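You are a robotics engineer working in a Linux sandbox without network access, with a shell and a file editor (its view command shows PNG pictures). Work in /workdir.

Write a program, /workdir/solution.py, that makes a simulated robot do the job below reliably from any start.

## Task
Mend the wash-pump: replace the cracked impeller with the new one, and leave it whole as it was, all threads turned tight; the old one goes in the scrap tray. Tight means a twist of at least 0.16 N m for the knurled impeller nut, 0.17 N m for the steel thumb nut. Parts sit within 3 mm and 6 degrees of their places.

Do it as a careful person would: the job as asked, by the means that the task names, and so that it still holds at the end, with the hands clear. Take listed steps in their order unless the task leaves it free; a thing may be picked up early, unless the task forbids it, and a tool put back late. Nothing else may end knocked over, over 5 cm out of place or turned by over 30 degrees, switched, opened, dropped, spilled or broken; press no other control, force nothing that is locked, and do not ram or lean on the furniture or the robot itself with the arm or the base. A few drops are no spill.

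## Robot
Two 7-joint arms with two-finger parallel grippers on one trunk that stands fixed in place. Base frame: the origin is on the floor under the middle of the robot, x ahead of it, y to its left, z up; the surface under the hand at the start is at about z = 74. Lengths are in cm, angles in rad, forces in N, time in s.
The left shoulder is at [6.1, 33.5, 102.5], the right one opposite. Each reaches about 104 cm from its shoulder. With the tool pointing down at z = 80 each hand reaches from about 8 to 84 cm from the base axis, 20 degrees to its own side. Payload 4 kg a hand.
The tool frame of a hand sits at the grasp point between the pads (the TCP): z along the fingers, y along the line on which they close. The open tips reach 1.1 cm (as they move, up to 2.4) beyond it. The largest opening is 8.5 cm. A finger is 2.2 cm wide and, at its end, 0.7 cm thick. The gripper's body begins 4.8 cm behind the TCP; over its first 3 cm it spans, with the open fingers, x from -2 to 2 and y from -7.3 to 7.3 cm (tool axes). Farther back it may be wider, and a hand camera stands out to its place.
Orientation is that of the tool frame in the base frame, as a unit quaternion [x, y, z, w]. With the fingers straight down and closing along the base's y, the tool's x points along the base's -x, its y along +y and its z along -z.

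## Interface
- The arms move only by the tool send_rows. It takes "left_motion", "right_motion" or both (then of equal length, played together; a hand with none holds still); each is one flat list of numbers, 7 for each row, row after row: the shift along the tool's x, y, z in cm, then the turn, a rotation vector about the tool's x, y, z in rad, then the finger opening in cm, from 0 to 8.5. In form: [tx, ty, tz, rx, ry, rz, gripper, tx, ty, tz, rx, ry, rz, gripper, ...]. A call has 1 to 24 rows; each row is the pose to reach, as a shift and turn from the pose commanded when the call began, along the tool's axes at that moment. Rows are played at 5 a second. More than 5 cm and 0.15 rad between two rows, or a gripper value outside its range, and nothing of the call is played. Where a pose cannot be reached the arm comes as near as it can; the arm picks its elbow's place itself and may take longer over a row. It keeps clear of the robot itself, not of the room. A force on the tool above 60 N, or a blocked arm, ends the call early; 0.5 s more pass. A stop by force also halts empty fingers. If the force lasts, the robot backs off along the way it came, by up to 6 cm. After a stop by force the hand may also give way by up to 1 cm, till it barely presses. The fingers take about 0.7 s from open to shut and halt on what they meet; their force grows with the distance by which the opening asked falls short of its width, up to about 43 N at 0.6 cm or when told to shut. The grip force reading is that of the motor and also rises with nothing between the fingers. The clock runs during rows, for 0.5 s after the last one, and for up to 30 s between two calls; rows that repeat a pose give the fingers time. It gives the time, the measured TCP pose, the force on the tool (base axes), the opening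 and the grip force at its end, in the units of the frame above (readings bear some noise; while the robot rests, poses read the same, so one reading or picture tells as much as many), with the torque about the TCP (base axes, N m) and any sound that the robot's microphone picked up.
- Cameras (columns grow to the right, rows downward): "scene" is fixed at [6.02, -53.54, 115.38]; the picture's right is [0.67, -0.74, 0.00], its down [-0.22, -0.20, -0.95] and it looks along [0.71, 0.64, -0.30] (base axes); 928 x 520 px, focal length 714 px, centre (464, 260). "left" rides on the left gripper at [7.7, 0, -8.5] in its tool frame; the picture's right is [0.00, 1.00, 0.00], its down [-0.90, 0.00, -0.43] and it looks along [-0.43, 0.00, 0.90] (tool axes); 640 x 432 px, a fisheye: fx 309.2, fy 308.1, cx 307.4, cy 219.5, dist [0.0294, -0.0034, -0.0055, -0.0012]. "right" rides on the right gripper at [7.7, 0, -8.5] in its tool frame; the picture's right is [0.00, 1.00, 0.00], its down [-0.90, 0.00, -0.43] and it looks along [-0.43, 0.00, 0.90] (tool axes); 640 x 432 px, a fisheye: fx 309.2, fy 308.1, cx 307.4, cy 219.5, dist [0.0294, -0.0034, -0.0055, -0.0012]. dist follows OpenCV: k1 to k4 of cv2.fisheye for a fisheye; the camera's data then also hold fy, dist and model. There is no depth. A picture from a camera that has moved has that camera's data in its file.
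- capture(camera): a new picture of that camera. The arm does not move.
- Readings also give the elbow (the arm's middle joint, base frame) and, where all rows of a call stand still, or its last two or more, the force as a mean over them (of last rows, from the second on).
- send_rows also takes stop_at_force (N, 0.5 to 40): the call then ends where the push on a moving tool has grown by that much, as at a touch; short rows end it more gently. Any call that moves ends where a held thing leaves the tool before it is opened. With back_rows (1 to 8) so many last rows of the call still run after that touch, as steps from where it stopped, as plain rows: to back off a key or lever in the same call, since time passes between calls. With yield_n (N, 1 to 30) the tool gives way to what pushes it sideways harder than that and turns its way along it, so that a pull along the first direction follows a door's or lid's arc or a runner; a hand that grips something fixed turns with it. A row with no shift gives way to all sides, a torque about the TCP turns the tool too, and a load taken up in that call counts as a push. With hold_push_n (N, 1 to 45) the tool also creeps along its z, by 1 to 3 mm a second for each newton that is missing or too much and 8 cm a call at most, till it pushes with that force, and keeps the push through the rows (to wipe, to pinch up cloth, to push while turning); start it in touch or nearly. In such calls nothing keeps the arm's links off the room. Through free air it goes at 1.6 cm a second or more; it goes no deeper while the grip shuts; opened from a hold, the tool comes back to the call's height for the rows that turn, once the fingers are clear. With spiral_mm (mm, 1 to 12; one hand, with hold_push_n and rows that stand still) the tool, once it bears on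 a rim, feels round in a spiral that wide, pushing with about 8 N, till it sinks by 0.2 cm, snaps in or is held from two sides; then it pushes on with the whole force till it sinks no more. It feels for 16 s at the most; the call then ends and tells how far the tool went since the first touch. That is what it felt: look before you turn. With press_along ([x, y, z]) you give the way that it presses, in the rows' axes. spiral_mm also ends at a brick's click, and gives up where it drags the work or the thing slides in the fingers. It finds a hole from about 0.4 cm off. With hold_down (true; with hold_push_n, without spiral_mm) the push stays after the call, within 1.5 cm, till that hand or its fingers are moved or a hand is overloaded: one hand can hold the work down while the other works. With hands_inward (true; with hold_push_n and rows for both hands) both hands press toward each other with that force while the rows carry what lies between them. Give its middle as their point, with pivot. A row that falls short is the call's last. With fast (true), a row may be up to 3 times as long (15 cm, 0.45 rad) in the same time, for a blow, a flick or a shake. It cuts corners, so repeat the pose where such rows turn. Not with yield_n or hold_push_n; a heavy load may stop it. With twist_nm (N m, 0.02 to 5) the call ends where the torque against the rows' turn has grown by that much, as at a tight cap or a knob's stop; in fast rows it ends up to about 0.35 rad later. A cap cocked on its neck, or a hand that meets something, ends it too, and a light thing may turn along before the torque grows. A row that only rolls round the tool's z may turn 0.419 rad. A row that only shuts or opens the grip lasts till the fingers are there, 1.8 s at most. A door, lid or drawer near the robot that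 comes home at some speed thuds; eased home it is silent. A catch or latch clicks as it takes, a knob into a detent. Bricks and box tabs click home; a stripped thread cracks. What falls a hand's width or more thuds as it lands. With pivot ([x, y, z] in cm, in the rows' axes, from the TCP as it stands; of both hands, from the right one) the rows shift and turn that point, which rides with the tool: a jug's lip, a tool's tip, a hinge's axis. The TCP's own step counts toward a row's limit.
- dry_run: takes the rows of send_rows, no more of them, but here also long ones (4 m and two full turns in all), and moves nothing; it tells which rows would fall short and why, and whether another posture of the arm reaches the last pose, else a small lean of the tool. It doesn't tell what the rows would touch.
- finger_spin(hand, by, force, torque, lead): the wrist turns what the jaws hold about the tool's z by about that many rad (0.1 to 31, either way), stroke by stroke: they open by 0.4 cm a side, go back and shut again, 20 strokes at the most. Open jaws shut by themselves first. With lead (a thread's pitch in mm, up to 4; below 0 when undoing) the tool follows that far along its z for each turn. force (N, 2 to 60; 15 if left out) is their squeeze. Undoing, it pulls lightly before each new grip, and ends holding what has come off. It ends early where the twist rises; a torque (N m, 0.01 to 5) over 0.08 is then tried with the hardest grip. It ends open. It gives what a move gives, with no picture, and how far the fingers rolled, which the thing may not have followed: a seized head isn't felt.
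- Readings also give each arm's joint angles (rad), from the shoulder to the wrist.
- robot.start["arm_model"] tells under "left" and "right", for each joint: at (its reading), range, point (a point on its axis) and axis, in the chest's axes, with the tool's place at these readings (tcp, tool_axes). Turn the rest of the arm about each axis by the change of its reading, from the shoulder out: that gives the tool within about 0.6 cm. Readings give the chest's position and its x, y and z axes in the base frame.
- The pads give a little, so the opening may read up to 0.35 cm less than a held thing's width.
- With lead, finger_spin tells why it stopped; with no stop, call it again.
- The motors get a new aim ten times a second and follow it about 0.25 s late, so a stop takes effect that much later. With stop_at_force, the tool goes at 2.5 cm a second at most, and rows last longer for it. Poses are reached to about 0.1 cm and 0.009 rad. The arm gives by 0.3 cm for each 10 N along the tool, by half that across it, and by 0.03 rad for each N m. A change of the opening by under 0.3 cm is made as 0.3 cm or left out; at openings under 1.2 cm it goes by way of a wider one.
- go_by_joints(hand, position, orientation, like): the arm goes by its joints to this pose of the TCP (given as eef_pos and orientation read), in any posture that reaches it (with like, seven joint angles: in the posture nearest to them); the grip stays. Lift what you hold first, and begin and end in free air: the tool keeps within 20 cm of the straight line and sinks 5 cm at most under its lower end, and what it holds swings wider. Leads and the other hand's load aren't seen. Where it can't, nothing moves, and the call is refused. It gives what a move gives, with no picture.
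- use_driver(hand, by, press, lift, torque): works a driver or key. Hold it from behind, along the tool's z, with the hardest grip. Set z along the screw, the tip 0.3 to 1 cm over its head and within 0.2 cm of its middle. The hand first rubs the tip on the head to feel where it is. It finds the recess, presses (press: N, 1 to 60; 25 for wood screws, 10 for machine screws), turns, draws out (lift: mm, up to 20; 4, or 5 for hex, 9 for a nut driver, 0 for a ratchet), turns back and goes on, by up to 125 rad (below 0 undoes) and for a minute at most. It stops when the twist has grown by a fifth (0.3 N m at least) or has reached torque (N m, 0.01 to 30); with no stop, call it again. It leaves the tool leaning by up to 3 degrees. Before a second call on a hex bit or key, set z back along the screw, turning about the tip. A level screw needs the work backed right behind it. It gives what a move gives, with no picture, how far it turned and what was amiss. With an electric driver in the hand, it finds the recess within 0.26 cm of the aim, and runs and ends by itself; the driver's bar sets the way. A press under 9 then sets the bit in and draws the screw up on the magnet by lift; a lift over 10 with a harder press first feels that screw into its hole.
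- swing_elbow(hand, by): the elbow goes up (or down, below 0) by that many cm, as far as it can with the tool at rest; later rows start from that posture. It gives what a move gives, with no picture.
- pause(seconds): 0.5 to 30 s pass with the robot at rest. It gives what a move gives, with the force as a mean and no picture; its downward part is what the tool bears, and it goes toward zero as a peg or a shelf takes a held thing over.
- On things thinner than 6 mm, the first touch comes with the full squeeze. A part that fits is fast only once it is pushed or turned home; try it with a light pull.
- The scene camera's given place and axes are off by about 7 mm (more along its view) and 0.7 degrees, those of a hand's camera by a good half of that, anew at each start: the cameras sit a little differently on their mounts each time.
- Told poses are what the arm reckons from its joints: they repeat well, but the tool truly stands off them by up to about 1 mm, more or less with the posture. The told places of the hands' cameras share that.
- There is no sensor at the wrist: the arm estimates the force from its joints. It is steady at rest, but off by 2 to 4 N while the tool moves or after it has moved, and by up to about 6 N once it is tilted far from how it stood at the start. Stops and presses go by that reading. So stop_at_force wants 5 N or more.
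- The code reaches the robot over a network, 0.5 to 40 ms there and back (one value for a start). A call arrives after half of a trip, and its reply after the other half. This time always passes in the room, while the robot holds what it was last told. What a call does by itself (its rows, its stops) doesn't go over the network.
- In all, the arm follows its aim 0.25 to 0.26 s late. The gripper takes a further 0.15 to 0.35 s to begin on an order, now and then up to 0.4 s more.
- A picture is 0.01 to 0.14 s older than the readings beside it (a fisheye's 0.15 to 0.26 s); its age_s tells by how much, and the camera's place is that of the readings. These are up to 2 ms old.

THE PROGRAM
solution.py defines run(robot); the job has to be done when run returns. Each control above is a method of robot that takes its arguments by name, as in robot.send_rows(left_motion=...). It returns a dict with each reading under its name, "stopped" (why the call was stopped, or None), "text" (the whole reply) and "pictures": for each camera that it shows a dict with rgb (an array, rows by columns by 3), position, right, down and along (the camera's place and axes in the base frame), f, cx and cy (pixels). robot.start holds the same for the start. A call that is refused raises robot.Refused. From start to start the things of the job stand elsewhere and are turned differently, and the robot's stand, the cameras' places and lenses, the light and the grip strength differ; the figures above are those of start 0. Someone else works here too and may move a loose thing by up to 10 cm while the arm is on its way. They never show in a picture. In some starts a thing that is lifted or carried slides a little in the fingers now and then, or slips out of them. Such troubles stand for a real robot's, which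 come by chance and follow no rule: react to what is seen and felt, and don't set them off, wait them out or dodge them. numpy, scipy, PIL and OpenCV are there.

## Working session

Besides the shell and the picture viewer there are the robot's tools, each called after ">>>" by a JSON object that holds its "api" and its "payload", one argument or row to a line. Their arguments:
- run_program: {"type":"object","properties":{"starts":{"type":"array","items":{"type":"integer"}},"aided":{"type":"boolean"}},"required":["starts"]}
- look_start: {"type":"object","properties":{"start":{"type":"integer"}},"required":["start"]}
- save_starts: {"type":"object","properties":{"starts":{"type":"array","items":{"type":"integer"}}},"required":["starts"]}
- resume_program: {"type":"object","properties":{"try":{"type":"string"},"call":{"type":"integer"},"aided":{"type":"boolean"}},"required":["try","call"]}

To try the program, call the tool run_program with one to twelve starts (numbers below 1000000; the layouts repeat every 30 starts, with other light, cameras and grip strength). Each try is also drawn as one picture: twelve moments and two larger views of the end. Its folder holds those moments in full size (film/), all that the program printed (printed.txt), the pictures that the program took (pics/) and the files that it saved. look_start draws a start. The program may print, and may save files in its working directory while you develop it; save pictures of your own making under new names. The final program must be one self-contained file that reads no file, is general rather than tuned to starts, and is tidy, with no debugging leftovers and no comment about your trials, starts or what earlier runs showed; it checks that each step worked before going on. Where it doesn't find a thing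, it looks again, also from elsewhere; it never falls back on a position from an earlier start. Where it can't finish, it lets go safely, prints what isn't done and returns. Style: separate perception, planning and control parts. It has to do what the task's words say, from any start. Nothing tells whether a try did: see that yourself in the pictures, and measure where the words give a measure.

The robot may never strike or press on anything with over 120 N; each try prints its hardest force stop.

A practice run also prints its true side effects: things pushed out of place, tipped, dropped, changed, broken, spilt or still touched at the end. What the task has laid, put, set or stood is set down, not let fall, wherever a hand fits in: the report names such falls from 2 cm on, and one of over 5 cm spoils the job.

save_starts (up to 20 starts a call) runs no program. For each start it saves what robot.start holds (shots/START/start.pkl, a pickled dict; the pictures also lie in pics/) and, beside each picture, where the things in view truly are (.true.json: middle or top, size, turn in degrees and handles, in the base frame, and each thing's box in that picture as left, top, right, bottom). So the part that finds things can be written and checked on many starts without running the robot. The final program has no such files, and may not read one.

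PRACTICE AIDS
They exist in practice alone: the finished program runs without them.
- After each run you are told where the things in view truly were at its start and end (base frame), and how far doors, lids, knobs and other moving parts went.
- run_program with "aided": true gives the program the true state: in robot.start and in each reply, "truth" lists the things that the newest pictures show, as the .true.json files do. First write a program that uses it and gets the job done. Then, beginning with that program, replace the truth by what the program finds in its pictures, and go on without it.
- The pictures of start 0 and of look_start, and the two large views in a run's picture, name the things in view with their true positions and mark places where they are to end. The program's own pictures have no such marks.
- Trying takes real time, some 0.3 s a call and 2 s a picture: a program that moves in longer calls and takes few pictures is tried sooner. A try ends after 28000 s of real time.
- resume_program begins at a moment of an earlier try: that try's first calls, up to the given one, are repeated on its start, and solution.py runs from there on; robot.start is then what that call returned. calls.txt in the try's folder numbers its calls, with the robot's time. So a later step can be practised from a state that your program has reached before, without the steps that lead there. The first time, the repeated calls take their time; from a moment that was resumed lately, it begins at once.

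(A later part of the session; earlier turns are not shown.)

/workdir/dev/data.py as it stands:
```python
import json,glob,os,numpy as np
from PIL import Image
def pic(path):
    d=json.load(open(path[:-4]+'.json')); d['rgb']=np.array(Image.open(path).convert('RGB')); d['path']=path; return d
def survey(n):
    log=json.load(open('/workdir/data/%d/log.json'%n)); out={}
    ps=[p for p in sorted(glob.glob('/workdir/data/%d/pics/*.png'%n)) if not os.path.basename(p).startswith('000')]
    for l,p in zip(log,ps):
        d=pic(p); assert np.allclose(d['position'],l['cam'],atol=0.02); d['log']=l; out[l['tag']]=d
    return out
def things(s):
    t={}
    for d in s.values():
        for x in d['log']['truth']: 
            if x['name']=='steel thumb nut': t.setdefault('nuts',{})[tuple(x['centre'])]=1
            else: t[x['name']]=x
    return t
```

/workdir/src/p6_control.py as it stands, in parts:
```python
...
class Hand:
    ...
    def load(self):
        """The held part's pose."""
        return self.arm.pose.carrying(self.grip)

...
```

```bash
cd /workdir; cat src/p6*.py src/p7*.py
```

```text
# ----------------------------------------------------------------------------
# Control: moving an arm, and handling a part with it
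# ----------------------------------------------------------------------------

class Mishap(Exception):
    """Something went wrong that another attempt may mend."""


class Failure(Exception):
    """The job cannot go on."""


class Arm:
    """Moves one hand and reads its senses."""

    ROWS = 20
    ROW_TURN = 0.14
    ROW_ROLL = 0.415

    def __init__(self, robot, side):
        self.robot = robot
        self.side = side
        self.reading = robot.start
        self.asked_opening = WIDE_OPEN
        self.mount = Mount()

    def _read(self, name):
        return self.reading[f"{self.side}_{name}"]

    @property
    def position(self):
        return np.array(self._read("eef_pos"), float)

    @property
    def pose(self):
        return Pose(self.position, Rotation.from_quat(self._read("orientation")).as_matrix())

    @property
    def stance(self):
        """The yaw counts whole turns, which the wrist's roll joint tells."""
        axes = self.pose.axes
        lean = np.cross(-UP, axes[:, 2])
        lean *= math.acos(min(1.0, -axes[2, 2])) / max(np.linalg.norm(lean), 1e-9)
        roughly = self._read("joint angles")[6] - 2.7
        return Stance(roughly + wrap(bearing(-rotation(-lean) @ axes[:, 0]) - roughly), lean)

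    @property
    def opening(self):
        return self._read("opening")

    @property
    def twist(self):
        """The torque on the tool about the vertical."""
        return self._read("moment")[2]

    def _play(self, steps, opening=None, touch=None):
        """Plays (shift, turn) steps in the tool's axes. Tells whether a touch of that force ended them."""
        if opening is not None:
            self.asked_opening = opening
        rows = [float(value) for shift, turn in steps for value in (*shift, *turn, self.asked_opening)]
        options = {"stop_at_force": touch} if touch else {}
        self.reading = self.robot.send_rows(**{f"{self.side}_motion": rows}, **options)
        if self.reading["stopped"] and not touch:
            raise Mishap(self.reading["stopped"])
        return bool(self.reading["stopped"])

    def move(self, point, stance, opening=None, step=4.0):
        """Goes straight to a pose through free air."""
        for _ in range(6):
            here, first = self.pose, self.stance
            turn = abs(stance.yaw - first.yaw) + np.linalg.norm(stance.lean - first.lean)
            count = math.ceil(max(np.linalg.norm(point - here.origin) / step, turn / self.ROW_TURN, 1))
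            way = [Pose(here.origin + (point - here.origin) * share, first.toward(stance, share).axes).within(here)
                   for share in np.arange(1, min(count, self.ROWS) + 1) / count]
            self._play([(pose.origin, rotation_vector(pose.axes)) for pose in way], opening)
            if count <= self.ROWS:
                return

    def settle(self, point, stance, opening=None):
        """Goes to a pose and corrects what is left over."""
        for _ in range(4):
            there = np.linalg.norm(point - self.position) < 0.04 and abs(stance.yaw - self.stance.yaw) < 0.01
            if there and opening in (None, self.asked_opening):
                return
            self.move(point, stance, opening)
        if np.linalg.norm(point - self.position) > 0.25:
            raise Mishap("the arm does not get there")

    def shift(self, vector, step=2.0, touch=None):
        """Shifts the hand from where it was last sent. Tells whether it touched something on the way."""
        count = math.ceil(max(np.linalg.norm(vector) / step, 1))
        for done in range(0, count, self.ROWS):
            stride = vector @ self.pose.axes / count
            if self._play([(stride * (row + 1), np.zeros(3)) for row in range(min(count - done, self.ROWS))],
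                          touch=touch):
                return True
        return False

    def grip(self, opening):
        self._play([(np.zeros(3), np.zeros(3))], opening)

    def roll(self, angle, press=0.0):
        """Turns the hand clockwise about its own axis, after a small advance. Returns how far it turned."""
        before = self.stance.yaw
        count = math.ceil(max(abs(angle) / self.ROW_ROLL, 1))
        self._play([(UP * press, UP * angle * row / count) for row in range(0 if press else 1, count + 1)])
        return before - self.stance.yaw

    def look(self):
        self.reading = self.robot.pause(seconds=0.5)
        return View(self.robot.capture(camera=self.side)["pictures"][self.side], self.opening, self.mount)


class Hand:
    """The working arm among the things on the bench, and what it holds."""

    TOUCH = 6.0

    def __init__(self, arm, bench):
        self.arm = arm
        self.bench = bench
        self.part = None
        self.grip = None            # the held part's pose in the tool's frame
        self.free_height = None     # of the TCP just before the fingers closed

    @property
    def load(self):
        """The held part's pose."""
        return self.arm.pose.carrying(self.grip)

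    @property
    def holding(self):
        return self.part is not None and -0.38 < self.arm.opening - self.part.kind.width < 0.25

    def check_hold(self):
        if self.part is not None and not self.holding:
            raise Mishap("it is not in the fingers")

    def travel(self, point, stance, opening=None):
        """Goes to a pose over the top of whatever stands on the way, and turns only where there is room."""
        arm, bench = self.arm, self.bench
        if flat_distance(arm.position, point) > 1.0 or abs(stance.yaw - arm.stance.yaw) > 0.1:
            hang = self.part.kind.grip if self.part else FINGERTIP
            level = bench.highest_along(arm.position, point, HAND_RADIUS) + hang + 1.5
            start, end = (at_height(place, max(level, place[2])) for place in (arm.position, point))
            first = arm.stance
            for place in (start, drawn_in(start, bench.room_to_turn)):
                if np.linalg.norm(place - arm.position) > 0.4:
                    arm.move(drawn_in(place, first.reaches), first)
            arm.move(drawn_in(drawn_in(end, bench.room_to_turn), stance.reaches), stance, opening)
            if flat_distance(drawn_in(end, stance.reaches), arm.position) > 1.0:
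                arm.move(drawn_in(end, stance.reaches), stance)
        arm.settle(point, stance, opening)
        self.check_hold()

    def bring(self, foot, stance):
        """Carries the held part till its foot is at this point."""
        self.travel(foot - stance.axes @ self.grip.origin, stance)

    def descend_on(self, part, pose, stance):
        """From above, slips the open fingers over the part."""
        point = grasp_point(pose, part.kind, stance)
        self.arm.settle(at_height(point, self.arm.position[2]), stance, part.kind.gap)
        if self.arm.shift(point - self.arm.position, step=0.4, touch=10.0):
            raise Mishap("the fingers met something on their way down")
        self.arm.settle(point, stance)

    def close_on(self, part, pose, squeeze=None):
        self.free_height = self.arm.position[2]
        self.part, self.grip = part, pose.within(self.arm.pose)
        self.grip.origin[1] = 0.0
        self.arm.grip(part.kind.width - (squeeze or part.kind.squeeze))
        self.check_hold()

    def let_go(self):
        gap = self.part.kind.gap if self.part else self.arm.asked_opening
        self.part = None
        self.arm.grip(gap)

    def back_off(self):
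        self.let_go()
        self.arm.move(drawn_in(self.arm.position + UP * HOVER, self.arm.stance.reaches), self.arm.stance)

    def lift(self, height):
        """Draws the held part straight up. If it sticks, it is lowered again."""
        start = self.arm.position
        stuck = self.arm.shift(UP * height, step=0.3, touch=14.0)
        self.check_hold()
        if stuck:
            self.arm.shift(at_height(self.arm.position, start[2]) - self.arm.position, step=0.2, touch=self.TOUCH)
            raise Mishap("it sticks")

    def lower_onto(self, height, force=TOUCH):
        """Lowers the held part till it touches. Returns how far above that height its lowest point stays."""
        kind = self.part.kind

        def gap():
            return self.load.origin[2] - kind.radius * math.sin(self.load.tilt) - height

        for _ in range(2):
            self.arm.shift(-UP * max(gap() + 0.3 + 0.04 * force, 0.3), step=0.2, touch=force)
            self.check_hold()
            if gap() < 0.2:
                break
        return gap()

    def turn_nut(self, way):
        """One stroke of the wrist with the nut in the fingers. Tells whether the hand kept to the nut's axis."""
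        nut = self.part
        axis = self.bench.seat_of(nut).origin
        angle = self.arm.stance.yaw - stroke_start(axis, -way).yaw
        nut.turns -= self.arm.roll(angle, press=0.1 if way > 0 else 0.0) / (2 * math.pi)
        self.check_hold()
        return flat_distance(self.arm.position, axis) < 0.22

    def wind_back(self, nut, way):
        """With open fingers round the nut, gets ready for the next stroke."""
        seat = self.bench.seat_of(nut)
        stance = stroke_start(seat.origin, way)
        self.arm.roll(self.arm.stance.yaw - stance.yaw)
        self.arm.settle(grasp_point(seat, nut.kind, stance), stance)

    def pulls_free(self):
        """Whether the held nut follows a light pull."""
        self.arm.shift(UP * 0.38)
        if self.arm.position[2] > self.free_height + 0.23:
            return True
        self.arm.shift(-UP * 0.38)
        return False

    def mean_twist(self):
        """The torque that the arm feels over a number of small clockwise turns."""
        readings = []
        for _ in range(12):
            self.arm.roll(0.1)
            readings.append(self.arm.twist)
        return np.mean(readings[1:])

    def measure_twist(self, nut, squeeze):
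        """Turns a seated nut till the pads slip on it, and returns the twist that this takes."""
        seat = self.bench.seat_of(nut)
        stance = Stance(middle_yaw(seat.origin) + 0.6)
        twists = []
        for gripping in (False, True):
            self.arm.roll(self.arm.stance.yaw - stance.yaw)
            self.arm.settle(grasp_point(seat, nut.kind, stance), stance)
            if gripping:
                self.close_on(nut, seat, squeeze)
            twists.append(self.mean_twist())
        self.let_go()
        return twists[1] - twists[0]


# ----------------------------------------------------------------------------
# Looking: taking the camera to where it shows what is needed
# ----------------------------------------------------------------------------

# Places high over the table (x, y), each with the wrist's roll from its middle.
STATIONS = [(56, -32, 2.7), (56, -2, 2.4), (58, 8, 0.7), (62, -18, 1.1), (62, -8, -0.6), (64, -38, -0.2)]


class Scout:
    """Keeps the bench's knowledge up to date with the hand camera."""

    def __init__(self, hand):
        self.hand = hand
        self.arm = hand.arm
        self.bench = hand.bench
        self.views = []             # the latest ones from round the pump

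    def look_from(self, point, roll):
        point = drawn_in(point, lambda place: Stance(0.0).reaches(place) and self.bench.room_to_turn(place))
        self.hand.travel(point, Stance(middle_yaw(point) + roll), None if self.hand.part else WIDE_OPEN)
        return self.arm.look()

    def overviews(self):
        for x, y, roll in STATIONS:
            yield self.look_from(np.array([x, y, TABLE + 32]), roll)

    def look_round(self, centre):
        """Four views of a place, from all sides."""
        point = drawn_in(at_height(centre, TABLE + 23), lambda place: flat_distance(place, SHOULDER) < 65)
        rolls = np.array([2.3, 0.8, -0.7, -2.2]) * (1 if self.arm.stance.yaw > middle_yaw(point) else -1)
        return [self.look_from(point - UP * 0.7 * index, roll) for index, roll in enumerate(rolls)]

    def spot_pump(self, view, centre, radius):
        pose = find_pump(view, self.bench.pump_shape(), centre, radius, self.bench.cover.fitted)
        if pose is not None:
            self.bench.pump = resting(pose)
        return pose is not None

    def seek_pump(self):
        """Finds the pump roughly, from high up. Returns the views that it took."""
        views, found = [], False
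        for view in self.overviews():
            views.append(view)
            found = found or self.spot_pump(view, self.arm.position + [10, 0, 0], 24)
            if found and len(views) > 1:
                return views
        raise Failure("the pump is not to be seen")

    def study_pump(self):
        """Finds the pump exactly, and with it how the camera sits on the hand."""
        bench, mount = self.bench, self.arm.mount
        for _ in range(3):
            self.views = self.look_round(bench.pump.origin)
            known = mount.error
            pose, score = self.fit_pump()
            if score < PUMP_SURE:
                mount.error = known
                if not any(self.spot_pump(view, bench.pump.origin, 14) for view in self.views[::-1]):
                    self.seek_pump()
                    continue
                pose, score = self.fit_pump()
            if score > PUMP_SURE and all(agreement([view], bench.pump_shape(), pose) > 0.5 for view in self.views):
                bench.pump = pose
                return
            mount.error = known
        raise Failure("the pump cannot be made out")

    def fit_pump(self):
        shape, pose = self.bench.pump_shape(), self.bench.pump
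        for reaches in ((12, 8, 6, 4), (3, 2, 2)):
            pose = resting(fit_shape(self.views, shape, pose, TIPPING, reaches, calibrate=True)[0])
        return fit_shape(self.views, shape, pose, TURNING, (2, 2), calibrate=True)

    def survey(self):
        """Finds the pump, the tray and the free table top."""
        bench = self.bench
        views = self.seek_pump()
        self.study_pump()
        views += self.views
        self.seek_tray(views)
        bench.table = TableMap(views, bench.pump.origin, [(bench.pump.origin, 13.0), (bench.tray.origin, 10.0)])
        self.views = views

    def seek_tray(self, views):
        for view in chain(views, self.overviews()):
            pose = find_tray(view)
            if pose is not None:
                self.bench.tray = pose
                return
        raise Failure("the scrap tray is not to be seen")

    def track_tray(self):
        """Updates the tray's pose from where the hand is. Tells whether it stood about where it was thought to."""
        bench = self.bench
        view = self.arm.look()
        pose, score = fit_shape([view], tray_shape(), bench.tray, TURNING, reaches=(12, 8, 5, 3, 2))
        if score < TRAY_SURE:
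            self.seek_tray([])
            return False
        moved = flat_distance(pose.origin, bench.tray.origin)
        bench.tray = pose
        return moved < 1.0

    def confirm_in_tray(self, part):
        pose, score = spot_part(self.arm.look(), part.kind, part.pose, 4.0, lambda view, place: self.bench.in_tray(place))
        print("in tray", score)

    def track_pump(self, view):
        """Updates the pump's pose from a close view. Tells whether it stood about where it was thought to."""
        bench, hand = self.bench, self.hand
        shape = bench.pump_shape()
        if hand.part is not None:
            held = hand.load.within(bench.pump)
            shape.add(hand.part.kind.shape, held.origin, held.yaw, edges=False)
        pose, score = fit_shape([view], shape, bench.pump, TURNING)
        if score < PUMP_KEPT:
            self.study_pump()
            return False
        moved = flat_distance(pose.origin, bench.pump.origin)
        bench.pump = pose
        return moved < 0.5

    def hover_at_seat(self, part, choose_stance):
        """Brings the open hand over a part on the pump. Returns the stance that it has there."""
        for _ in range(4):
            seat = self.bench.seat_of(part)
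            stance = choose_stance(seat)
            self.hand.travel(grasp_point(seat, part.kind, stance) + UP * HOVER, stance, part.kind.gap)
            if self.track_pump(self.arm.look()):
                return stance
        raise Mishap("the pump is not where it was")

    def sees_standing(self, part):
        """Updates a loose part's pose from where the hand is. Tells whether it stands where it was thought to."""
        pose, score = fit_shape([self.arm.look()], part.kind.shape, part.pose, part_freedom(part.kind))
        if score < PART_SURE:
            self.search(part, part.pose)
            return False
        moved = flat_distance(pose.origin, part.pose.origin)
        part.pose = pose
        return moved < 0.6

    def hover_over(self, part):
        """Brings the open hand over a loose part. Returns the stance that it has there."""
        for _ in range(4):
            stance = self.bench.choose_stance(part, part.pose, self.arm.stance.yaw)
            self.hand.travel(grasp_point(part.pose, part.kind, stance) + UP * HOVER, stance, part.kind.gap)
            if self.sees_standing(part):
                return stance
            if part.fitted:
                break
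        raise Mishap("it is not where it was")

    def sees_grip_kept(self, view):
        """Whether the held part still sits in the fingers as it was taken."""
        kind, expected = self.hand.part.kind, self.hand.load
        pose, score = fit_shape([view], kind.shape, expected, part_freedom(kind), reaches=(5, 3, 2, 2))
        return score > HELD_SURE and flat_distance(pose.origin, expected.origin) < 0.15

    def sees_on_pump(self, part, views):
        seat = self.bench.seat_of(part)
        pose, score = fit_shape(views, part.kind.shape, seat, ON_SEAT, reaches=(3, 2, 2))
        return score > PART_SURE and np.linalg.norm(pose.origin - seat.origin) < 0.3

    def find_on_table(self, part, views, last, radius):
        last = Pose.upright(at_height(last.origin, TABLE), last.yaw)
        part.pose = find_part(views, part.kind, last, radius, partial(self.bench.could_stand, part))
        return part.pose is not None

    def search(self, part, last):
        """Finds a part that is not at its last pose: back on the pump, close by, or anywhere on the table."""
        part.pose, part.fitted = None, False
        if flat_distance(last.origin, self.bench.pump.origin) < PUMP_RADIUS:
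            self.study_pump()
            if self.sees_on_pump(part, self.views):
                part.fitted = True
                return
        if self.find_on_table(part, self.look_round(last.origin), last, 18.0):
            return
        if not self.find_on_table(part, list(self.overviews()), last, 45.0):
            raise Failure(f"the {part.name} is not to be found")

    def find_new_impeller(self):
        spare, pump = self.bench.new_impeller, self.bench.pump
        if not self.find_on_table(spare, self.views, pump, 34.0):
            if not self.find_on_table(spare, list(self.overviews()), pump, 45.0):
                raise Failure("the new impeller is not to be seen")
```

```bash
cd /workdir; cat src/p8*.py; cat dev/trace.py dev/build.sh dev/ed.py
```

```text
# ----------------------------------------------------------------------------
# The job
# ----------------------------------------------------------------------------

ATTEMPTS = 6
MOST_STROKES = 14
IDLE_PLACE = np.array([42.0, 36.0, TABLE + 38])
FEELING = [np.zeros(3)] + [0.13 * heading(angle) for angle in np.radians([0, 180, 90, 270])]


class Mechanic:
    """Takes the pump apart, changes the impeller and puts the pump together again."""

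    def __init__(self, robot):
        self.bench = Bench()
        self.idle_arm = Arm(robot, "left")
        self.arm = Arm(robot, "right")
        self.hand = Hand(self.arm, self.bench)
        self.scout = Scout(self.hand)
        self.whole_pump = Part(PUMP, np.zeros(3), fitted=False)
        self.home = None            # where the pump stood at first

    def steps(self):
        bench = self.bench
        inner = [bench.new_impeller, bench.collar, bench.impeller_nut, bench.ring, bench.cover]
        return [("look over the table", self.look_over_table, None),
                ("make room for the work", self.make_room, self.whole_pump),
                *((f"take off the {part.name}", self.take_off, part) for part in bench.kept),
                ("put the cracked impeller in the scrap tray", self.scrap, bench.old_impeller),
                *((f"fit the {part.name}", self.fit, part) for part in inner + bench.thumb_nuts),
                ("put the pump back in its place", self.put_pump_back, self.whole_pump),
                ("look over the finished pump", self.inspect, None)]

    def persist(self, action, part):
        """Does one step, and after a mishap does it again."""
        for attempt in range(ATTEMPTS):
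            try:
                if attempt:
                    self.recover(part)
                return action(part) if part else action()
            except Mishap as mishap:
                reason = f"{part.name}: {mishap}" if part else str(mishap)
                print(f"Trying again ({reason}).")
        raise Failure(reason)

    def recover(self, part):
        """Gets the part out of the hand and finds out where it is."""
        hand = self.hand
        if part is self.whole_pump and hand.part in (None, part):
            if hand.holding:
                hand.lower_onto(TABLE, force=22.0)
            hand.back_off()
            self.scout.study_pump()
            return
        held = hand.part
        if hand.holding and not held.fitted:
            self.park(held)
            return
        last = hand.load if held else None
        hand.back_off()
        if held is not None:
            self.scout.search(held, last)

    # The pump as a whole

    def look_over_table(self):
        idle = self.idle_arm
        idle.move(IDLE_PLACE, Stance(idle.stance.yaw + wrap(-0.5 - idle.stance.yaw)))
        self.scout.survey()
        self.home = self.bench.pump

    def make_room(self, pump):
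        """Sets the pump level and within easy reach, with the new impeller clear of it and a berth for each part."""
        bench, spare = self.bench, self.bench.new_impeller
        for _ in range(5):
            if not bench.pump.level:
                spare.pose = None
            elif spare.pose is None:
                self.scout.find_new_impeller()
            if bench.pump_stands_well():
                bench.berths = bench.lay_out(bench.pump)
                return
            place = bench.choose_work_place()
            if place is None and not bench.pump.level:
                place = bench.choose_side_place()
            if place is not None:
                self.carry_pump(pump, place)
                continue
            berth = bench.choose_spare_berth() if bench.pump.level else None
            if berth is None:
                break
            self.take(spare)
            self.put_down(spare, berth)
        raise Failure("there is no room to work")

    def carry_pump(self, pump, place):
        bench, hand, arm = self.bench, self.hand, self.arm
        start = bench.pump
        under = TABLE if start.level else TABLE + IMPELLER.height
        lift = max(under, bench.highest_along(start.origin, place, PUMP_RADIUS + 0.5, pump=False)) - TABLE + 1.9
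        ends = [start.to_world(UP * PUMP.grip) + UP * HOVER, place + UP * (PUMP.grip + HOVER)]
        stance = bench.pump_stance(max(ends, key=lambda end: flat_distance(end, SHOULDER)))
        hand.travel(grasp_point(start, PUMP, stance) + UP * HOVER, stance, PUMP.gap)
        if not self.scout.track_pump(arm.look()):
            raise Mishap("it is not where it was")
        hand.descend_on(pump, bench.pump, stance)
        hand.close_on(pump, bench.pump)
        hand.grip = Pose.upright(at_height(arm.position, TABLE)).within(arm.pose)
        arm.shift(UP * lift, step=0.5)
        stance = stance.turned(np.clip(wrap(self.home.yaw - bench.pump.yaw), -0.2, 0.2))
        arm.move(at_height(place, arm.position[2]), stance, step=1.5)
        bench.pump = Pose.upright(place, self.home.yaw)
        hand.lower_onto(TABLE, force=22.0)
        hand.back_off()
        self.scout.study_pump()

    def put_pump_back(self, pump):
        home = at_height(self.home.to_world(UP * 6.0), TABLE)
        for _ in range(3):
            now = self.bench.pump
            if flat_distance(now.origin, home) < 2.5 and abs(wrap(now.yaw - self.home.yaw)) < 0.3:
                return
            self.carry_pump(pump, home)
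        raise Failure("the pump does not stay in its place")

    def inspect(self):
        self.scout.study_pump()
        for part in [self.bench.cover, *self.bench.thumb_nuts]:
            if not self.scout.sees_on_pump(part, self.scout.views):
                raise Failure(f"the {part.name} is not seen on its seat")

    # Single parts

    def take(self, part):
        """Gets the part into the hand, clear of the pump or the table."""
        bench, hand = self.bench, self.hand
        if part.fitted and part.kind.pitch:
            self.unscrew(part)
        elif part.fitted:
            stance = self.scout.hover_at_seat(part, lambda seat: bench.choose_stance(part, seat, self.arm.stance.yaw))
            hand.descend_on(part, bench.seat_of(part), stance)
            hand.close_on(part, bench.seat_of(part))
        else:
            stance = self.scout.hover_over(part)
            hand.descend_on(part, part.pose, stance)
            hand.close_on(part, part.pose)
        hand.lift(PIN_TOP + 0.6 - part.place[2] if part.fitted else 0.9)
        part.fitted, part.pose = False, None

    def put_down(self, part, place):
        hand = self.hand
        lying = Pose.upright(place, hand.load.yaw)
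        stance = self.bench.choose_stance(part, lying, self.arm.stance.yaw)
        hand.bring(place + UP * 1.2, self.arm.stance.turned(stance.yaw - self.arm.stance.yaw))
        if hand.lower_onto(TABLE) > 0.8:
            self.arm.shift(UP * HOVER)
            self.bench.spoilt.append((place, part.kind.radius + 4.0))
            raise Mishap("something lies on its berth")
        part.pose = Pose.upright(at_height(hand.load.origin, TABLE), hand.load.yaw)
        hand.back_off()
        self.scout.sees_standing(part)

    def park(self, part):
        self.put_down(part, self.bench.berth_for(part))

    def take_off(self, part):
        if part.fitted:
            self.take(part)
            self.park(part)

    def scrap(self, part):
        bench, hand = self.bench, self.hand
        self.take(part)
        for _ in range(3):
            spot, stance = bench.scrap_stance(hand.grip, self.arm.stance.yaw)
            hand.bring(spot + UP * HOVER, stance)
            if self.scout.track_tray():
                break
        else:
            raise Mishap("the tray is not where it was")
        if hand.lower_onto(TABLE + TRAY_FLOOR) > 1.0:
            self.arm.shift(UP * HOVER)
            raise Mishap("it does not get down into the tray")
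        part.pose = Pose.upright(at_height(hand.load.origin, TABLE + TRAY_FLOOR))
        hand.back_off()
        self.scout.confirm_in_tray(part)

    def fit(self, part):
        if not part.fitted:
            self.take(part)
            self.set_on_pump(part)
        if part.kind.pitch:
            self.screw_down(part)
        self.hand.back_off()
        if not self.scout.sees_on_pump(part, [self.arm.look()]):
            print("not seen on its seat", part.name)

    def set_on_pump(self, part):
        """Lowers the held part onto its seat, or a nut onto the start of its thread."""
        bench, hand = self.bench, self.hand
        part.turns = THREAD_TURNS
        for _ in range(3):
            stance = bench.fitting_stance(part, hand.load, self.arm.stance)
            hand.bring(at_height(bench.seat_of(part).origin, TABLE + PIN_TOP + 1.2), stance)
            view = self.arm.look()
            if not self.scout.sees_grip_kept(view):
                raise Mishap("it has slid in the fingers")
            if self.scout.track_pump(view):
                break
        else:
            raise Mishap("the pump is not where it was")
        seat = bench.seat_of(part).origin
        stance = bench.fitting_stance(part, hand.load, self.arm.stance)
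        for offset in FEELING:
            hand.bring(at_height(seat + offset, TABLE + PIN_TOP + 0.4), stance)
            if hand.lower_onto(seat[2]) < 0.2:
                part.fitted = True
                return
            self.arm.shift(UP * (TABLE + PIN_TOP + 0.4 - hand.load.origin[2]), step=0.5)
        raise Mishap("it does not go on")

    # Nuts

    def reach_round(self, nut, way):
        stance = self.scout.hover_at_seat(nut, lambda seat: stroke_start(seat.origin, way))
        self.hand.descend_on(nut, self.bench.seat_of(nut), stance)

    def regrip(self, nut, way, centred):
        """Gets ready for another stroke, with a new look if the hand was off the nut's axis."""
        if centred:
            self.hand.let_go()
            self.hand.wind_back(nut, way)
        else:
            self.hand.back_off()
            self.reach_round(nut, way)

    def unscrew(self, nut):
        hand = self.hand
        self.reach_round(nut, -1)
        for stroke in range(MOST_STROKES):
            hand.close_on(nut, self.bench.seat_of(nut), squeeze=None if stroke else 1.2)
            centred = hand.turn_nut(-1)
            if nut.turns > THREAD_TURNS + 0.05 and hand.pulls_free():
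                return
            self.regrip(nut, -1, centred)
        raise Mishap("it does not come off its thread")

    def screw_down(self, nut):
        """Runs the nut down its thread and tightens it, with a grip that slips before the thread can strip."""
        hand, squeeze = self.hand, nut.kind.squeeze
        if hand.part is None:
            self.reach_round(nut, 1)
        for _ in range(MOST_STROKES):
            if hand.part is None:
                hand.close_on(nut, self.bench.seat_of(nut), squeeze)
            centred = hand.turn_nut(1)
            if nut.turns < -0.3:
                hand.let_go()
                twist = hand.measure_twist(nut, squeeze)
                print(f"The {nut.name} takes a twist of {twist:.2f} N m.")
                if twist > nut.kind.tight + 0.03:
                    nut.turns = 0.0
                    return
                squeeze = min(squeeze + 0.15, 1.1)
            self.regrip(nut, 1, centred)
        raise Mishap("it does not get tight")

    def withdraw(self):
        """Sets down what is still held and takes the hand out of the way."""
        if self.hand.part is not None:
            self.recover(self.hand.part)
        self.hand.travel(np.array([50.0, -33.0, TABLE + 34]), Stance(-1.0))


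def run(robot):
    mechanic = Mechanic(robot)
    steps = mechanic.steps()
    try:
        while steps:
            mechanic.persist(*steps[0][1:])
            steps.pop(0)
        print("The pump is mended.")
    except (Failure, robot.Refused) as reason:
        print(f"Stopped: {reason}.")
        print("Not done:", "; ".join(name for name, _, _ in steps) + ".")
    try:
        mechanic.withdraw()
    except (Mishap, Failure, robot.Refused) as reason:
        print(f"The hand could not be taken clear: {reason}.")


# ---- development only ----
import os, pickle, time, json, functools
_T0 = time.time(); _S = {'calls': 0, 'truth': {}, 't': 0.0, 'pics': 0}
_f = open('trace.txt', 'w'); _r = open('rows.txt', 'w')
def log(*a):
    print('%4d %6.1f' % (_S['calls'], _S['t']), *a, file=_f, flush=True)
def _r2(v, n=2): return '[' + ' '.join('%.*f' % (n, x) for x in v) + ']'
class _Robot:
    def __init__(s, robot): s._r = robot; s.start = robot.start; s.Refused = robot.Refused
    def __getattr__(s, name):
        def call(**k):
            r = getattr(s._r, name)(**k); _S['calls'] += 1
            if name == 'capture':
                _S['pics'] += 1
                log('  pic', _S['pics'])
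                if 'truth' in r: _S['truth'] = r['truth']
                return r
            _S['t'] = r['t']; m = k.get('right_motion', [])
            if 'truth' in r: _S['truth'] = r['truth']
            print(_S['calls'], r['t'], name, len(m) // 7, _r2(m[-7:]), k.get('stop_at_force', ''), 'p', r['right_eef_pos'], 'F', r['right_wrist_force'], 'M', r['right_moment'], 'op', r['right_opening'], r['right_grip_force'], 'q7', r['right_joint angles'][6], (r['stopped'] or '')[:70], ' '.join(l for l in r['text'].split('\n') if 'sound' in l or 'heard' in l or 'short' in l)[:150], file=_r, flush=True)
            return r
        return call
_NAMES = {'steel thumb nut': 'steel thumb nut', 'cover': 'pump cover', 'pump': 'wash pump motor'}
def _true(part, near):
    name = part.name if 'impeller' in part.name else _NAMES.get(part.kind.name, part.kind.name)
    c = [t for t in _S['truth'] if t.get('name') == name and 'centre' in t]
    if not c: return ''
    t = min(c, key=lambda t: flat_distance(t['centre'], near))
    return 'true %s %d/%d' % (t['centre'], t.get('yaw', 0), t.get('tilt', 0))
def _fmt(x):
    if isinstance(x, Part): return x.name
    if isinstance(x, Pose): return 'P%s %.1f/%.1f' % (_r2(x.origin), math.degrees(x.yaw), math.degrees(x.tilt))
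    if isinstance(x, Stance): return 'S(%.2f %.2f)' % (x.yaw, x.slant)
    if isinstance(x, np.ndarray): return _r2(x.ravel()[:6])
    if isinstance(x, (float, np.floating)): return '%.3f' % x
    if isinstance(x, tuple): return ' '.join(map(_fmt, x))
    if isinstance(x, (View, list, dict)) or callable(x): return ''
    return str(x)
def _hook(cls, name, extra=None):
    f = getattr(cls, name)
    def g(self, *a, **k):
        part = self.part if isinstance(self, Hand) else None
        try: out = f(self, *a, **k)
        except Exception as e:
            log('!', name, _fmt(a), repr(e)); raise
        log(name, _fmt(a), '->', _fmt(out), extra(self, part, *a) if extra else '')
        return out
    setattr(cls, name, g)
def _hand(h, part, *a):
    part = h.part or part or next((x for x in a if isinstance(x, Part)), None); r = h.arm.reading
    return 'p%s F%s op %s %s %s' % (r['right_eef_pos'], r['right_wrist_force'], r['right_opening'], r['right_grip_force'], ('turns %.2f ' % part.turns if part.kind.pitch else '') + _true(part, h.arm.position) if part else '')
for _n in ('close_on', 'lift', 'lower_onto', 'turn_nut', 'pulls_free', 'mean_twist', 'measure_twist', 'back_off'): _hook(Hand, _n, _hand)
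for _n in ('study_pump', 'track_pump'): _hook(Scout, _n, lambda s, *a: _fmt(s.bench.pump) + ' ' + _true(Part(PUMP, [0, 0, 0]), s.bench.pump.origin) + (' mount ' + _r2(s.arm.mount.error, 3) if len(a) == 1 else ''))
for _n in ('sees_standing', 'search', 'sees_on_pump', 'find_on_table'): _hook(Scout, _n, lambda s, _, part, *a: _fmt(part.pose) + ' ' + _true(part, s.arm.position))
for _n in ('seek_tray', 'track_tray'): _hook(Scout, _n, lambda s, *a: _fmt(s.bench.tray))
for _n in ('sees_grip_kept', 'hover_over', 'hover_at_seat'): _hook(Scout, _n)
for _n in ('carry_pump', 'put_down', 'recover'): _hook(Mechanic, _n)
for _n in ('fitting_stance', 'pump_stance', 'scrap_stance'): _hook(Bench, _n)
_fit = fit_shape
def fit_shape(views, shape, pose, freedom, *a, **k):
    out = _fit(views, shape, pose, freedom, *a, **k)
    import sys
    who = sys._getframe(1).f_code.co_name
    if who not in ('<listcomp>', 'best_fit'):
        log('  fit', who, 'score %.2f' % out[1], 'moved', _r2(out[0].origin - pose.origin), '%.1f' % math.degrees(wrap(out[0].yaw - pose.yaw)))
    return out
_print = print
def _pose(p): return None if p is None else (p.origin, p.axes)
def _unpose(p): return None if p is None else Pose(*p)
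def _save(m, index):
    b = m.bench
    pickle.dump(dict(index=index, mount=m.arm.mount.error, asked=m.arm.asked_opening, pump=_pose(b.pump), tray=_pose(b.tray), home=_pose(m.home), table=b.table and vars(b.table),
                     parts=[(p.fitted, p.turns, _pose(p.pose), b.berths.get(p)) for p in b.parts], calls=_S['calls']), open('state_%02d.pkl' % index, 'wb'))
def _load(m, path):
    d = pickle.load(open(path, 'rb')); b = m.bench
    m.arm.mount.error = d['mount']; m.arm.asked_opening = d['asked']; b.pump = _unpose(d['pump']); b.tray = _unpose(d['tray']); m.home = _unpose(d['home'])
    b.table = TableMap.__new__(TableMap); vars(b.table).update(d['table'])
    for p, (fitted, turns, pose, berth) in zip(b.parts, d['parts']):
        p.fitted, p.turns, p.pose = fitted, turns, _unpose(pose)
        if berth is not None: b.berths[p] = berth
    _S['calls'] = d['calls']
    return d['index']
_CONF = json.load(open('/workdir/dev/conf.json'))
_steps = Mechanic.steps
def _dev_steps(m):
    steps = _steps(m); first = 0
    if _CONF.get('state') and m.arm.reading['t'] > 1: first = _load(m, _CONF['state'])
    m._index = first; m._names = [s[0] for s in steps]
    if _CONF.get('probe'): exec(open(_CONF['probe']).read(), globals())
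    return steps[first:_CONF.get('last', 99) + 1]
Mechanic.steps = _dev_steps
_persist = Mechanic.persist
def _dev_persist(m, action, part):
    _save(m, m._index); log('== STEP', m._index, m._names[m._index], '(%d s)' % (time.time() - _T0)); m._index += 1
    return _persist(m, action, part)
Mechanic.persist = _dev_persist
_run = run
def run(robot):
    _S['truth'] = robot.start.get('truth', [])
    try: _run(_Robot(robot))
    finally: log('== END (%d s)' % (time.time() - _T0))
#!/bin/sh
# build.sh            final program
# build.sh '{json}'   traced program with that configuration
cd /workdir
if [ -z "$1" ]; then cat src/p*.py > solution.py; else echo "$1" > dev/conf.json; cat src/p*.py dev/trace.py > solution.py; fi
python3 -m py_compile solution.py && (python3 -m pyflakes solution.py 2>/dev/null | head); wc -l solution.py
def sub(path,a,b,n=1):
    path='/workdir/src/'+path if '/' not in path else path
    s=open(path).read(); assert s.count(a)==n,(path,a,s.count(a)); open(path,'w').write(s.replace(a,b))
def between(path,start,end,new):
    path='/workdir/src/'+path if '/' not in path else path
    s=open(path).read(); i=s.index(start); j=len(s) if end is None else s.index(end,i); open(path,'w').write(s[:i]+new+s[j:])
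```

```bash
cd /workdir; grep -n "" runs/013_start2/trace.txt | sed -n 1,70p | cut -c1-220; ls runs/013_start2
```

```text
1:   0    0.0 == STEP 0 look over the table (0 s)
2:   5    7.7   pic 1
3:  11   16.4   pic 2
4:  18   26.2   pic 3
5:  25   35.0   pic 4
6:  28   39.9   pic 5
7:  35   46.5   pic 6
8:  42   53.0   pic 7
9:  49   59.7   pic 8
10:  49   59.7   fit fit_pump score 0.44 moved [0.62 0.05 0.00] -0.2
11:  49   59.7   fit fit_pump score 0.50 moved [-0.01 -0.00 0.00] 0.1
12:  49   59.7   fit fit_pump score 0.65 moved [-0.02 0.00 0.00] -0.0
13:  49   59.7 study_pump  -> None P[69.05 -21.88 74.00] 174.0/0.0 true [69.0, -22.0, 80.0] -96/0 mount [0.178 -0.097 0.483 0.006 0.011 0.005]
14:  49   59.7 seek_tray  -> None P[74.42 5.89 74.00] 100.7/0.0
15:  49   59.7 == STEP 1 make room for the work (69 s)
16:  49   59.7   fit find_part score 0.63 moved [0.08 -0.15 0.00] 0.0
17:  49   59.7   fit find_part score 0.61 moved [0.23 -0.33 0.00] 0.0
18:  49   59.7   fit find_part score 0.63 moved [-0.10 -0.01 0.00] 0.0
19:  49   59.7   fit find_part score 0.63 moved [-0.02 -0.07 0.00] 0.0
20:  49   59.7   fit find_part score 0.63 moved [-0.03 0.06 0.00] 0.0
21:  49   59.7   fit find_part score 0.63 moved [0.04 0.08 0.00] 0.0
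22:  49   59.7   fit find_part score 0.63 moved [-0.07 -0.01 0.00] 0.0
23:  49   59.7 find_on_table new impeller  P[69.05 -21.88 74.00] 174.0/0.0 34.000 -> True P[71.14 -39.14 74.00] 174.0/0.0 true [71.1, -39.2, 74.9] -81/0
24:  49   59.7 pump_stance [69.05 -21.88 93.90] -> S(-2.96 0.00) 
25:  52   66.7   pic 9
26:  52   66.7   fit track_pump score 0.69 moved [-0.05 0.05 0.00] -0.2
27:  52   66.7 track_pump  -> True P[69.00 -21.83 74.00] 173.8/0.0 true [69.0, -22.0, 80.0] -96/0
28:  59   74.5 close_on pump P[69.00 -21.83 74.00] 173.8/0.0 -> None p[69.0, -21.93, 89.33] F[0.3, -2.0, 2.4] op 3.44 37.9 true [69.0, -22.0, 80.0] -96/0
29:  62   78.8 lower_onto 74.000 -> 0.057 p[68.13, -22.57, 89.64] F[6.7, 2.4, -2.9] op 3.32 38.0 true [68.4, -22.7, 80.1] -101/1
30:  64   81.2 back_off  -> None p[67.75, -22.65, 94.18] F[0.0, -1.2, 3.3] op 5.44 0.1 true [68.6, -22.7, 80.0] -101/0
31:  71   88.7   pic 10
32:  76   94.0   pic 11
33:  83  100.5   pic 12
34:  86  104.2   pic 13
35:  86  104.2   fit fit_pump score 0.16 moved [0.75 0.22 0.00] -1.6
36:  86  104.2   fit fit_pump score 0.20 moved [0.03 0.05 0.00] -0.3
37:  86  104.2   fit fit_pump score 0.20 moved [0.02 0.01 0.00] -0.1
38:  86  104.2   fit fit_pump score 0.75 moved [-0.03 -0.04 0.00] -0.3
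39:  86  104.2   fit fit_pump score 0.75 moved [-0.00 0.00 0.00] 0.0
40:  86  104.2   fit fit_pump score 0.75 moved [0.01 0.00 0.00] 0.0
41:  86  104.2 study_pump  -> None P[68.57 -22.59 74.00] 168.9/0.0 true [68.6, -22.7, 80.0] -101/0 mount [0.398 -0.237 0.494 0.002 0.003 0.004]
42:  86  104.2 carry_pump pump [67.60 -22.80 74.00] -> None 
43:  86  104.2 == STEP 2 take off the thumb nut 1 (148 s)
44:  93  118.1   pic 14
45:  93  118.1   fit track_pump score 0.79 moved [0.06 -0.03 0.00] -0.2
46:  93  118.1 track_pump  -> True P[68.63 -22.62 74.00] 168.8/0.0 true [68.6, -22.7, 80.0] -101/0
47:  93  118.1 hover_at_seat thumb nut 1  -> S(-5.54 0.00) 
48:  96  123.0 close_on thumb nut 1 P[64.81 -26.98 84.20] 168.8/0.0 -> None p[64.79, -27.02, 86.78] F[0.0, -0.2, 3.9] op 2.36 36.4 turns 0.00 true [64.8, -27.1, 84.9] -101/0
49:  97  128.6 turn_nut -1 -> True p[64.77, -27.01, 86.86] F[-2.5, -2.0, 4.3] op 2.36 36.3 turns 0.86 true [64.8, -27.1, 85.0] -152/0
50: 101  136.7 close_on thumb nut 1 P[64.81 -26.98 84.29] 168.8/0.0 -> None p[64.85, -27.0, 86.87] F[-0.2, -1.6, 4.5] op 2.48 22.5 turns 0.86 true [64.8, -27.1, 85.0] -152/0
51: 102  141.7 turn_nut -1 -> True p[64.8, -27.01, 86.9] F[-3.2, -1.1, 3.7] op 2.48 22.0 turns 1.72 true [64.8, -27.1, 85.0] 157/0
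52: 109  151.7 close_on thumb nut 1 P[64.81 -26.98 84.37] 168.8/0.0 -> None p[64.85, -27.05, 86.91] F[0.3, -0.6, 2.3] op 2.44 21.6 turns 1.72 true [64.8, -27.1, 85.0] 157/0
53: 110  156.7 turn_nut -1 -> True p[64.81, -27.02, 86.94] F[-3.0, 0.9, 4.7] op 2.36 20.1 turns 2.58 true [64.8, -27.1, 85.1] 101/0
54: 114  164.9 close_on thumb nut 1 P[64.81 -26.98 84.46] 168.8/0.0 -> None p[64.83, -27.01, 86.99] F[1.6, 0.5, 4.3] op 2.48 22.1 turns 2.58 true [64.8, -27.1, 85.1] 101/0
55: 115  170.0 turn_nut -1 -> True p[64.77, -27.01, 87.07] F[-1.0, -0.8, 3.4] op 2.48 21.7 turns 3.44 true [64.8, -27.1, 85.2] 50/0
56: 122  180.0 close_on thumb nut 1 P[64.81 -26.98 84.54] 168.8/0.0 -> None p[64.8, -27.06, 87.02] F[1.7, -2.3, 3.6] op 2.44 21.3 turns 3.44 true [64.8, -27.1, 85.2] 50/0
57: 123  185.0 turn_nut -1 -> True p[64.74, -27.03, 87.01] F[-1.1, -0.6, 2.8] op 2.36 20.1 turns 4.30 true [64.8, -27.1, 85.3] -7/0
58: 128  193.8 close_on thumb nut 1 P[64.81 -26.98 84.63] 168.8/0.0 -> None p[64.85, -27.0, 87.24] F[0.9, -1.3, 3.9] op 2.48 22.2 turns 4.30 true [64.8, -27.1, 85.3] -7/0
59: 129  198.8 turn_nut -1 -> True p[64.8, -27.02, 87.29] F[-5.5, -1.7, 1.6] op 2.48 21.9 turns 5.16 true [64.8, -27.1, 85.4] -57/0
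60: 135  208.6 close_on thumb nut 1 P[64.81 -26.98 84.72] 168.8/0.0 -> None p[64.79, -27.07, 87.27] F[3.7, -3.3, 3.7] op 2.44 22.1 turns 5.16 true [64.8, -27.1, 85.4] -57/0
61: 136  213.6 turn_nut -1 -> True p[64.74, -27.01, 87.29] F[0.3, -0.8, 3.5] op 2.36 19.8 turns 6.02 true [64.8, -27.1, 85.5] -115/0
62: 143  224.2 close_on thumb nut 1 P[64.81 -26.98 84.80] 168.8/0.0 -> None p[64.89, -26.99, 87.4] F[2.6, -1.2, 2.8] op 2.48 22.4 turns 6.02 true [64.8, -27.1, 85.5] -115/0
63: 144  229.3 turn_nut -1 -> True p[64.89, -27.01, 87.41] F[0.2, -1.7, 4.7] op 2.48 21.9 turns 6.87 true [64.8, -27.1, 85.5] -166/0
64: 145  230.0 pulls_free  -> True p[64.84, -26.96, 87.75] F[0.1, -0.7, 3.6] op 2.48 22.1 turns 6.87 true [64.8, -27.0, 85.8] -166/0
65: 146  231.7 lift 1.700 -> None p[64.84, -26.89, 89.51] F[-1.4, -1.4, 2.6] op 2.48 22.5 turns 6.87 true [64.8, -27.0, 87.6] -166/0
66: 153  239.3 lower_onto 74.000 -> 0.025 p[56.54, -25.23, 76.63] F[-0.3, -0.5, 4.7] op 2.48 21.8 turns 6.87 true [56.5, -25.3, 74.7] -160/0
67: 155  241.3 back_off  -> None p[56.48, -25.24, 81.27] F[-1.0, -2.0, 3.1] op 3.4 0.0 turns 6.87 true [56.5, -25.3, 74.7] -160/0
68: 157  242.3   pic 15
69: 157  242.3   fit sees_standing score 0.81 moved [-0.01 0.00 0.00] 0.0
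70: 157  242.3 sees_standing thumb nut 1 -> True P[56.46 -25.21 74.00] 124.0/0.0 true [56.5, -25.3, 74.7] -160/0
calls.txt
film
film.png
pics
printed.txt
rows.txt
solution.py
state_00.pkl
state_01.pkl
state_02.pkl
trace.txt
```

```bash
cd /workdir; cat dev/lib.py; cat dev/t_plan.py; python3 - <<'E'
import pickle
d=pickle.load(open('shots/0/start.pkl','rb'))
import json
print(json.dumps(d['arm_model']['right'])[:1800])
E
```

```text
import sys,glob,time,math
sys.path.insert(0,'/workdir/dev')
from data import *
import cv2
for f in sorted(glob.glob('/workdir/src/p[0-5]*.py')): exec(compile(open(f).read(),f,'exec'))
def overlay(view,items,scale=3,crop=None,mask=True,rad=None):
    im=(view.rgb*255).astype('u1').copy()
    if mask: im[view.clear<0.5]=(im[view.clear<0.5]*0.6+[0,0,80]).astype('u1')
    im=cv2.resize(im,None,fx=scale,fy=scale,interpolation=cv2.INTER_CUBIC); allp=[]
    for shape,pose in items:
        m=Match(view,shape,pose,2); w=m.weights(1.8); allp+=list(m.pixels)
        for p,x in zip(m.pixels,w):
            cv2.circle(im,tuple(int(round(c)) for c in (p+0.5)*scale-0.5),1,(0,255,0) if x>0.4 else (255,0,255),-1)
    if rad and allp:
        a=np.array(allp); c=((a.min(0)+a.max(0))/2).astype(int); c=np.clip(c,rad,[640-rad,432-rad]); crop=(c[0]-rad,c[1]-rad,c[0]+rad,c[1]+rad)
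    if crop: im=im[crop[1]*scale:crop[3]*scale,crop[0]*scale:crop[2]*scale]
    return im
def sheet(ims,cols,out='/workdir/my/a.png',labels=None):
    h=max(i.shape[0] for i in ims); w=max(i.shape[1] for i in ims); W=np.zeros((h*((len(ims)+cols-1)//cols),w*cols,3),'u1')
    for k,i in enumerate(ims):
        i=np.ascontiguousarray(i if i.ndim==3 else np.dstack([i]*3))
        if labels: cv2.putText(i,str(labels[k]),(3,14),0,0.5,(255,255,0),1)
        W[k//cols*h:k//cols*h+i.shape[0],k%cols*w:k%cols*w+i.shape[1]]=i
    Image.fromarray(W).save(out)
def true_pump(s):
    t=things(s); n=np.array(list(t['nuts']))[:3]; c=n.mean(0); z=np.cross(n[1]-n[0],n[2]-n[0]); z/=np.linalg.norm(z)*np.sign(z[2])
    x=c-n[0]; x-=z*(x@z); x/=np.linalg.norm(x)
    want=heading(math.radians(t['pump cover']['yaw']+270))
    x=max([(c-k)/np.linalg.norm(c-k) for k in n],key=lambda v:v@want); x-=z*(x@z); x/=np.linalg.norm(x)
    return Pose(c-10.9*z,np.array([x,np.cross(z,x),z]).T)
class Frozen:
    """keeps sample counts the same while sizes are varied"""
    def __init__(s): s.rec=[]; s.play=None
    def __call__(s,x,*a):
        if s.play is None: s.rec.append(_round(x)); return s.rec[-1]
        return s.play.pop(0)
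_round=round
def bundle(build,G,keys,sets,reaches,sig=0.3,verbose=True):
    """sets: list of dict(views,pose,freedom,cal)"""
    global round
    for reach in reaches:
        fr=Frozen(); round=fr; base=build(G); var=[]
        for k in keys:
            fr.play=list(fr.rec); var.append(build({**G,k:G[k]+1e-3}))
        round=_round
        K=len(keys); N=np.eye(K)/sig**2; b=np.zeros(K); back=[]
        for S in sets:
            m=S['views'][0].mount; spread=np.concatenate([S['freedom'],Mount.SPREAD*S['cal']]); free=np.flatnonzero(spread); F=len(free)
            A=np.zeros((F+K,F+K)); r=np.zeros(F+K); A[:F,:F]=np.diag(1/spread[free]**2); r[:F]=-np.concatenate([np.zeros(6),m.error])[free]/spread[free]**2
            for v in S['views']:
                pose=S['pose']; eye=pose.to_own(v.camera().origin); M=Match(v,base,pose,reach)
                if not len(M.points): continue
                o=base.outline(eye); idx=np.flatnonzero(~base.hidden(o,eye)); idx=idx[v.shows(v.project(pose.to_world(o[idx]))[None])[0]]
                J=[M.shift(pose.nudged(p[:6]),m.error+p[6:])*1e3 for p in np.eye(12)[free]*1e-3]
                for sh in var:
                    d=sh.outline(eye)[idx]-o[idx]; d[np.abs(d).max(1)>0.01]=0
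                    J.append(((v.project(pose.to_world(o[idx]+d))-M.pixels)*M.normals).sum(1)*1e3)
                J=np.array(J); W=J*M.weights(0.6*reach); A+=W@J.T; r+=W@M.offsets
            Ai=np.linalg.inv(A[:F,:F]); N+=A[F:,F:]-A[F:,:F]@Ai@A[:F,F:]; b+=r[F:]-A[F:,:F]@Ai@r[:F]; back.append((Ai,A[:F,F:],r[:F],free))
        dg=np.linalg.solve(N,b) if K else np.zeros(0)
        for k,d in zip(keys,dg): G[k]+=d
        for S,(Ai,B,r,free) in zip(sets,back):
            st=np.zeros(12); st[free]=Ai@(r-B@dg); S['pose']=S['pose'].nudged(st[:6]); m=S['views'][0].mount; m.error=m.error+st[6:]
    if verbose: print({k:_round(float(G[k]),3) for k in keys})
FLAT=[n for n in range(30) if n not in (0,3,6,7,8,18,19,20,22,27,29)]
def runviews(run,calls,mount=None):
    """views of a traced run by call number"""
    mount=mount or Mount(); op={}
    for l in open('/workdir/runs/%s/rows.txt'%run):
        w=l.split(); op[int(w[0])]=float(w[w.index('op')+1])
    ps=sorted(p for p in glob.glob('/workdir/runs/%s/pics/*_right.png'%run) if not os.path.basename(p).startswith('000'))
    cs=[int(l.split()[0]) for l in open('/workdir/runs/%s/trace.txt'%run) if ' pic ' in l]
    return [View(pic(ps[cs.index(c)]),op[c-1],mount) for c in calls]
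def piccalls(run): return [int(l.split()[0]) for l in open('/workdir/runs/%s/trace.txt'%run) if ' pic ' in l]
exec(open('/workdir/dev/lib.py').read())
ims=[]
L=[int(a) for a in sys.argv[1:]] or range(30)
HID={3:None}
for n in L:
    s=survey(n); m=Mount(); t0=time.time(); b=Bench(); b.pump=resting(true_pump(s)); T=things(s)
    vs=[View(s[t],8.5,m) for t in ('s1','s2','c0','c1','c2','c3')]
    fit_shape(vs[2:],b.pump_shape(),b.pump,FREE*[1,1,0,1,1,1],(12,8,6,4,3,2,2),True)
    b.tray=[t for t in map(find_tray,vs) if t is not None][0]
    b.table=TableMap(vs,b.pump.origin,[(b.pump.origin,13),(b.tray.origin,10)])
    true=at_height(T['new impeller']['centre'],74) if 'new impeller' in T else b.pump.origin*[1,1,0]+[0,0,74]-4*heading(bearing(b.pump.axes[:,2]))
    out=[n]; marks=[]
    if b.pump.level:
        b.new_impeller.pose=find_part(vs,IMPELLER,Pose.upright(at_height(b.pump.origin+[0,-12,0],74)),26,lambda v,p:b.could_stand(b.new_impeller,v,p))
        out.append('imp none' if b.new_impeller.pose is None else 'imp %.2f'%flat_distance(true,b.new_impeller.pose.origin))
    for k in range(5):
        if b.pump.level and b.new_impeller.pose is None: b.new_impeller.pose=Pose.upright(true)
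        if b.pump_stands_well(): out.append('ok'); break
        pl=b.choose_work_place(); tag='work'
        if pl is None and not b.pump.level: pl=b.choose_side_place(); tag='side'
        elif pl is None:
            q=b.choose_spare_berth(); out.append('spare %s'%(None if q is None else q[:2].round(0)))
            if q is None: break
            b.new_impeller.pose=Pose.upright(q); marks.append((q,2.2,(255,255,255))); continue
        if pl is None: out.append('NONE'); break
        out.append('%s %s %.0f imp%.1f'%(tag,pl[:2].round(0),flat_distance(pl,b.pump.origin),distance_to_box(Pose.upright(pl,b.pump.yaw),PLATE_CORNERS[2])[cell_of(true)]-2.2)); b.pump=Pose.upright(pl,b.pump.yaw); marks.append((pl,7.2,(0,255,0)))
    print(*out,'%.1f'%(time.time()-t0),flush=True)
    v=vs[1 if b.pump.origin[1]>-17 else 0]; im=(v.sample(v.rgb,v.project(GRID))*255).astype('u1')
    im[b.table.to_edge==0]//=3; im[b.table.to_clutter==0]=im[b.table.to_clutter==0]//2+np.uint8([0,0,120])
    c=lambda p,r,col:cv2.circle(im,(int((p[1]+78)/CELL),int((p[0]-38)/CELL)),int(r/CELL),col,1)
    for x in marks: c(*x)
    for p,q in (b.lay_out(b.pump) or {}).items(): c(q,p.kind.radius,(0,0,255))
    c(true,2.2,(255,0,255))
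    ims.append(im[::-1,::-1])
sheet(ims,4,labels=L)
{"at": [-0.51557, 0.52569, -1.18944, 1.39626, 0.48764, 1.53414, 2.5035], "range": [[-3.05433, 3.05433], [-2.19911, 2.19911], [-3.05433, 3.05433], [0.03491, 2.53073], [-3.05433, 3.05433], [-2.04204, 2.04204], [-3.05433, 3.05433]], "point": [[6.0, -33.0, -12.84], [5.74, -33.47, 0.0], [14.61, -39.23, 18.2], [23.46, -43.97, 36.69], [39.85, -31.09, 36.29], [48.34, -24.76, 35.93], [48.4, -24.76, 19.18]], "axis": [[0.0, 0.0, 1.0], [0.493, 0.87, 0.0], [-0.4366, 0.2474, -0.865], [-0.5151, 0.7196, 0.4658], [-0.8022, -0.5961, 0.0337], [-0.5965, 0.8026, -0.0027], [-0.004, 0.0005, 1.0]], "slides": [false, false, false, false, false, false, false], "tcp": [48.45, -24.76, 4.98], "tool_axes": [[-1.0, -0.0009, -0.004], [-0.0009, 1.0, -0.0005], [0.004, -0.0005, -1.0]]}
```

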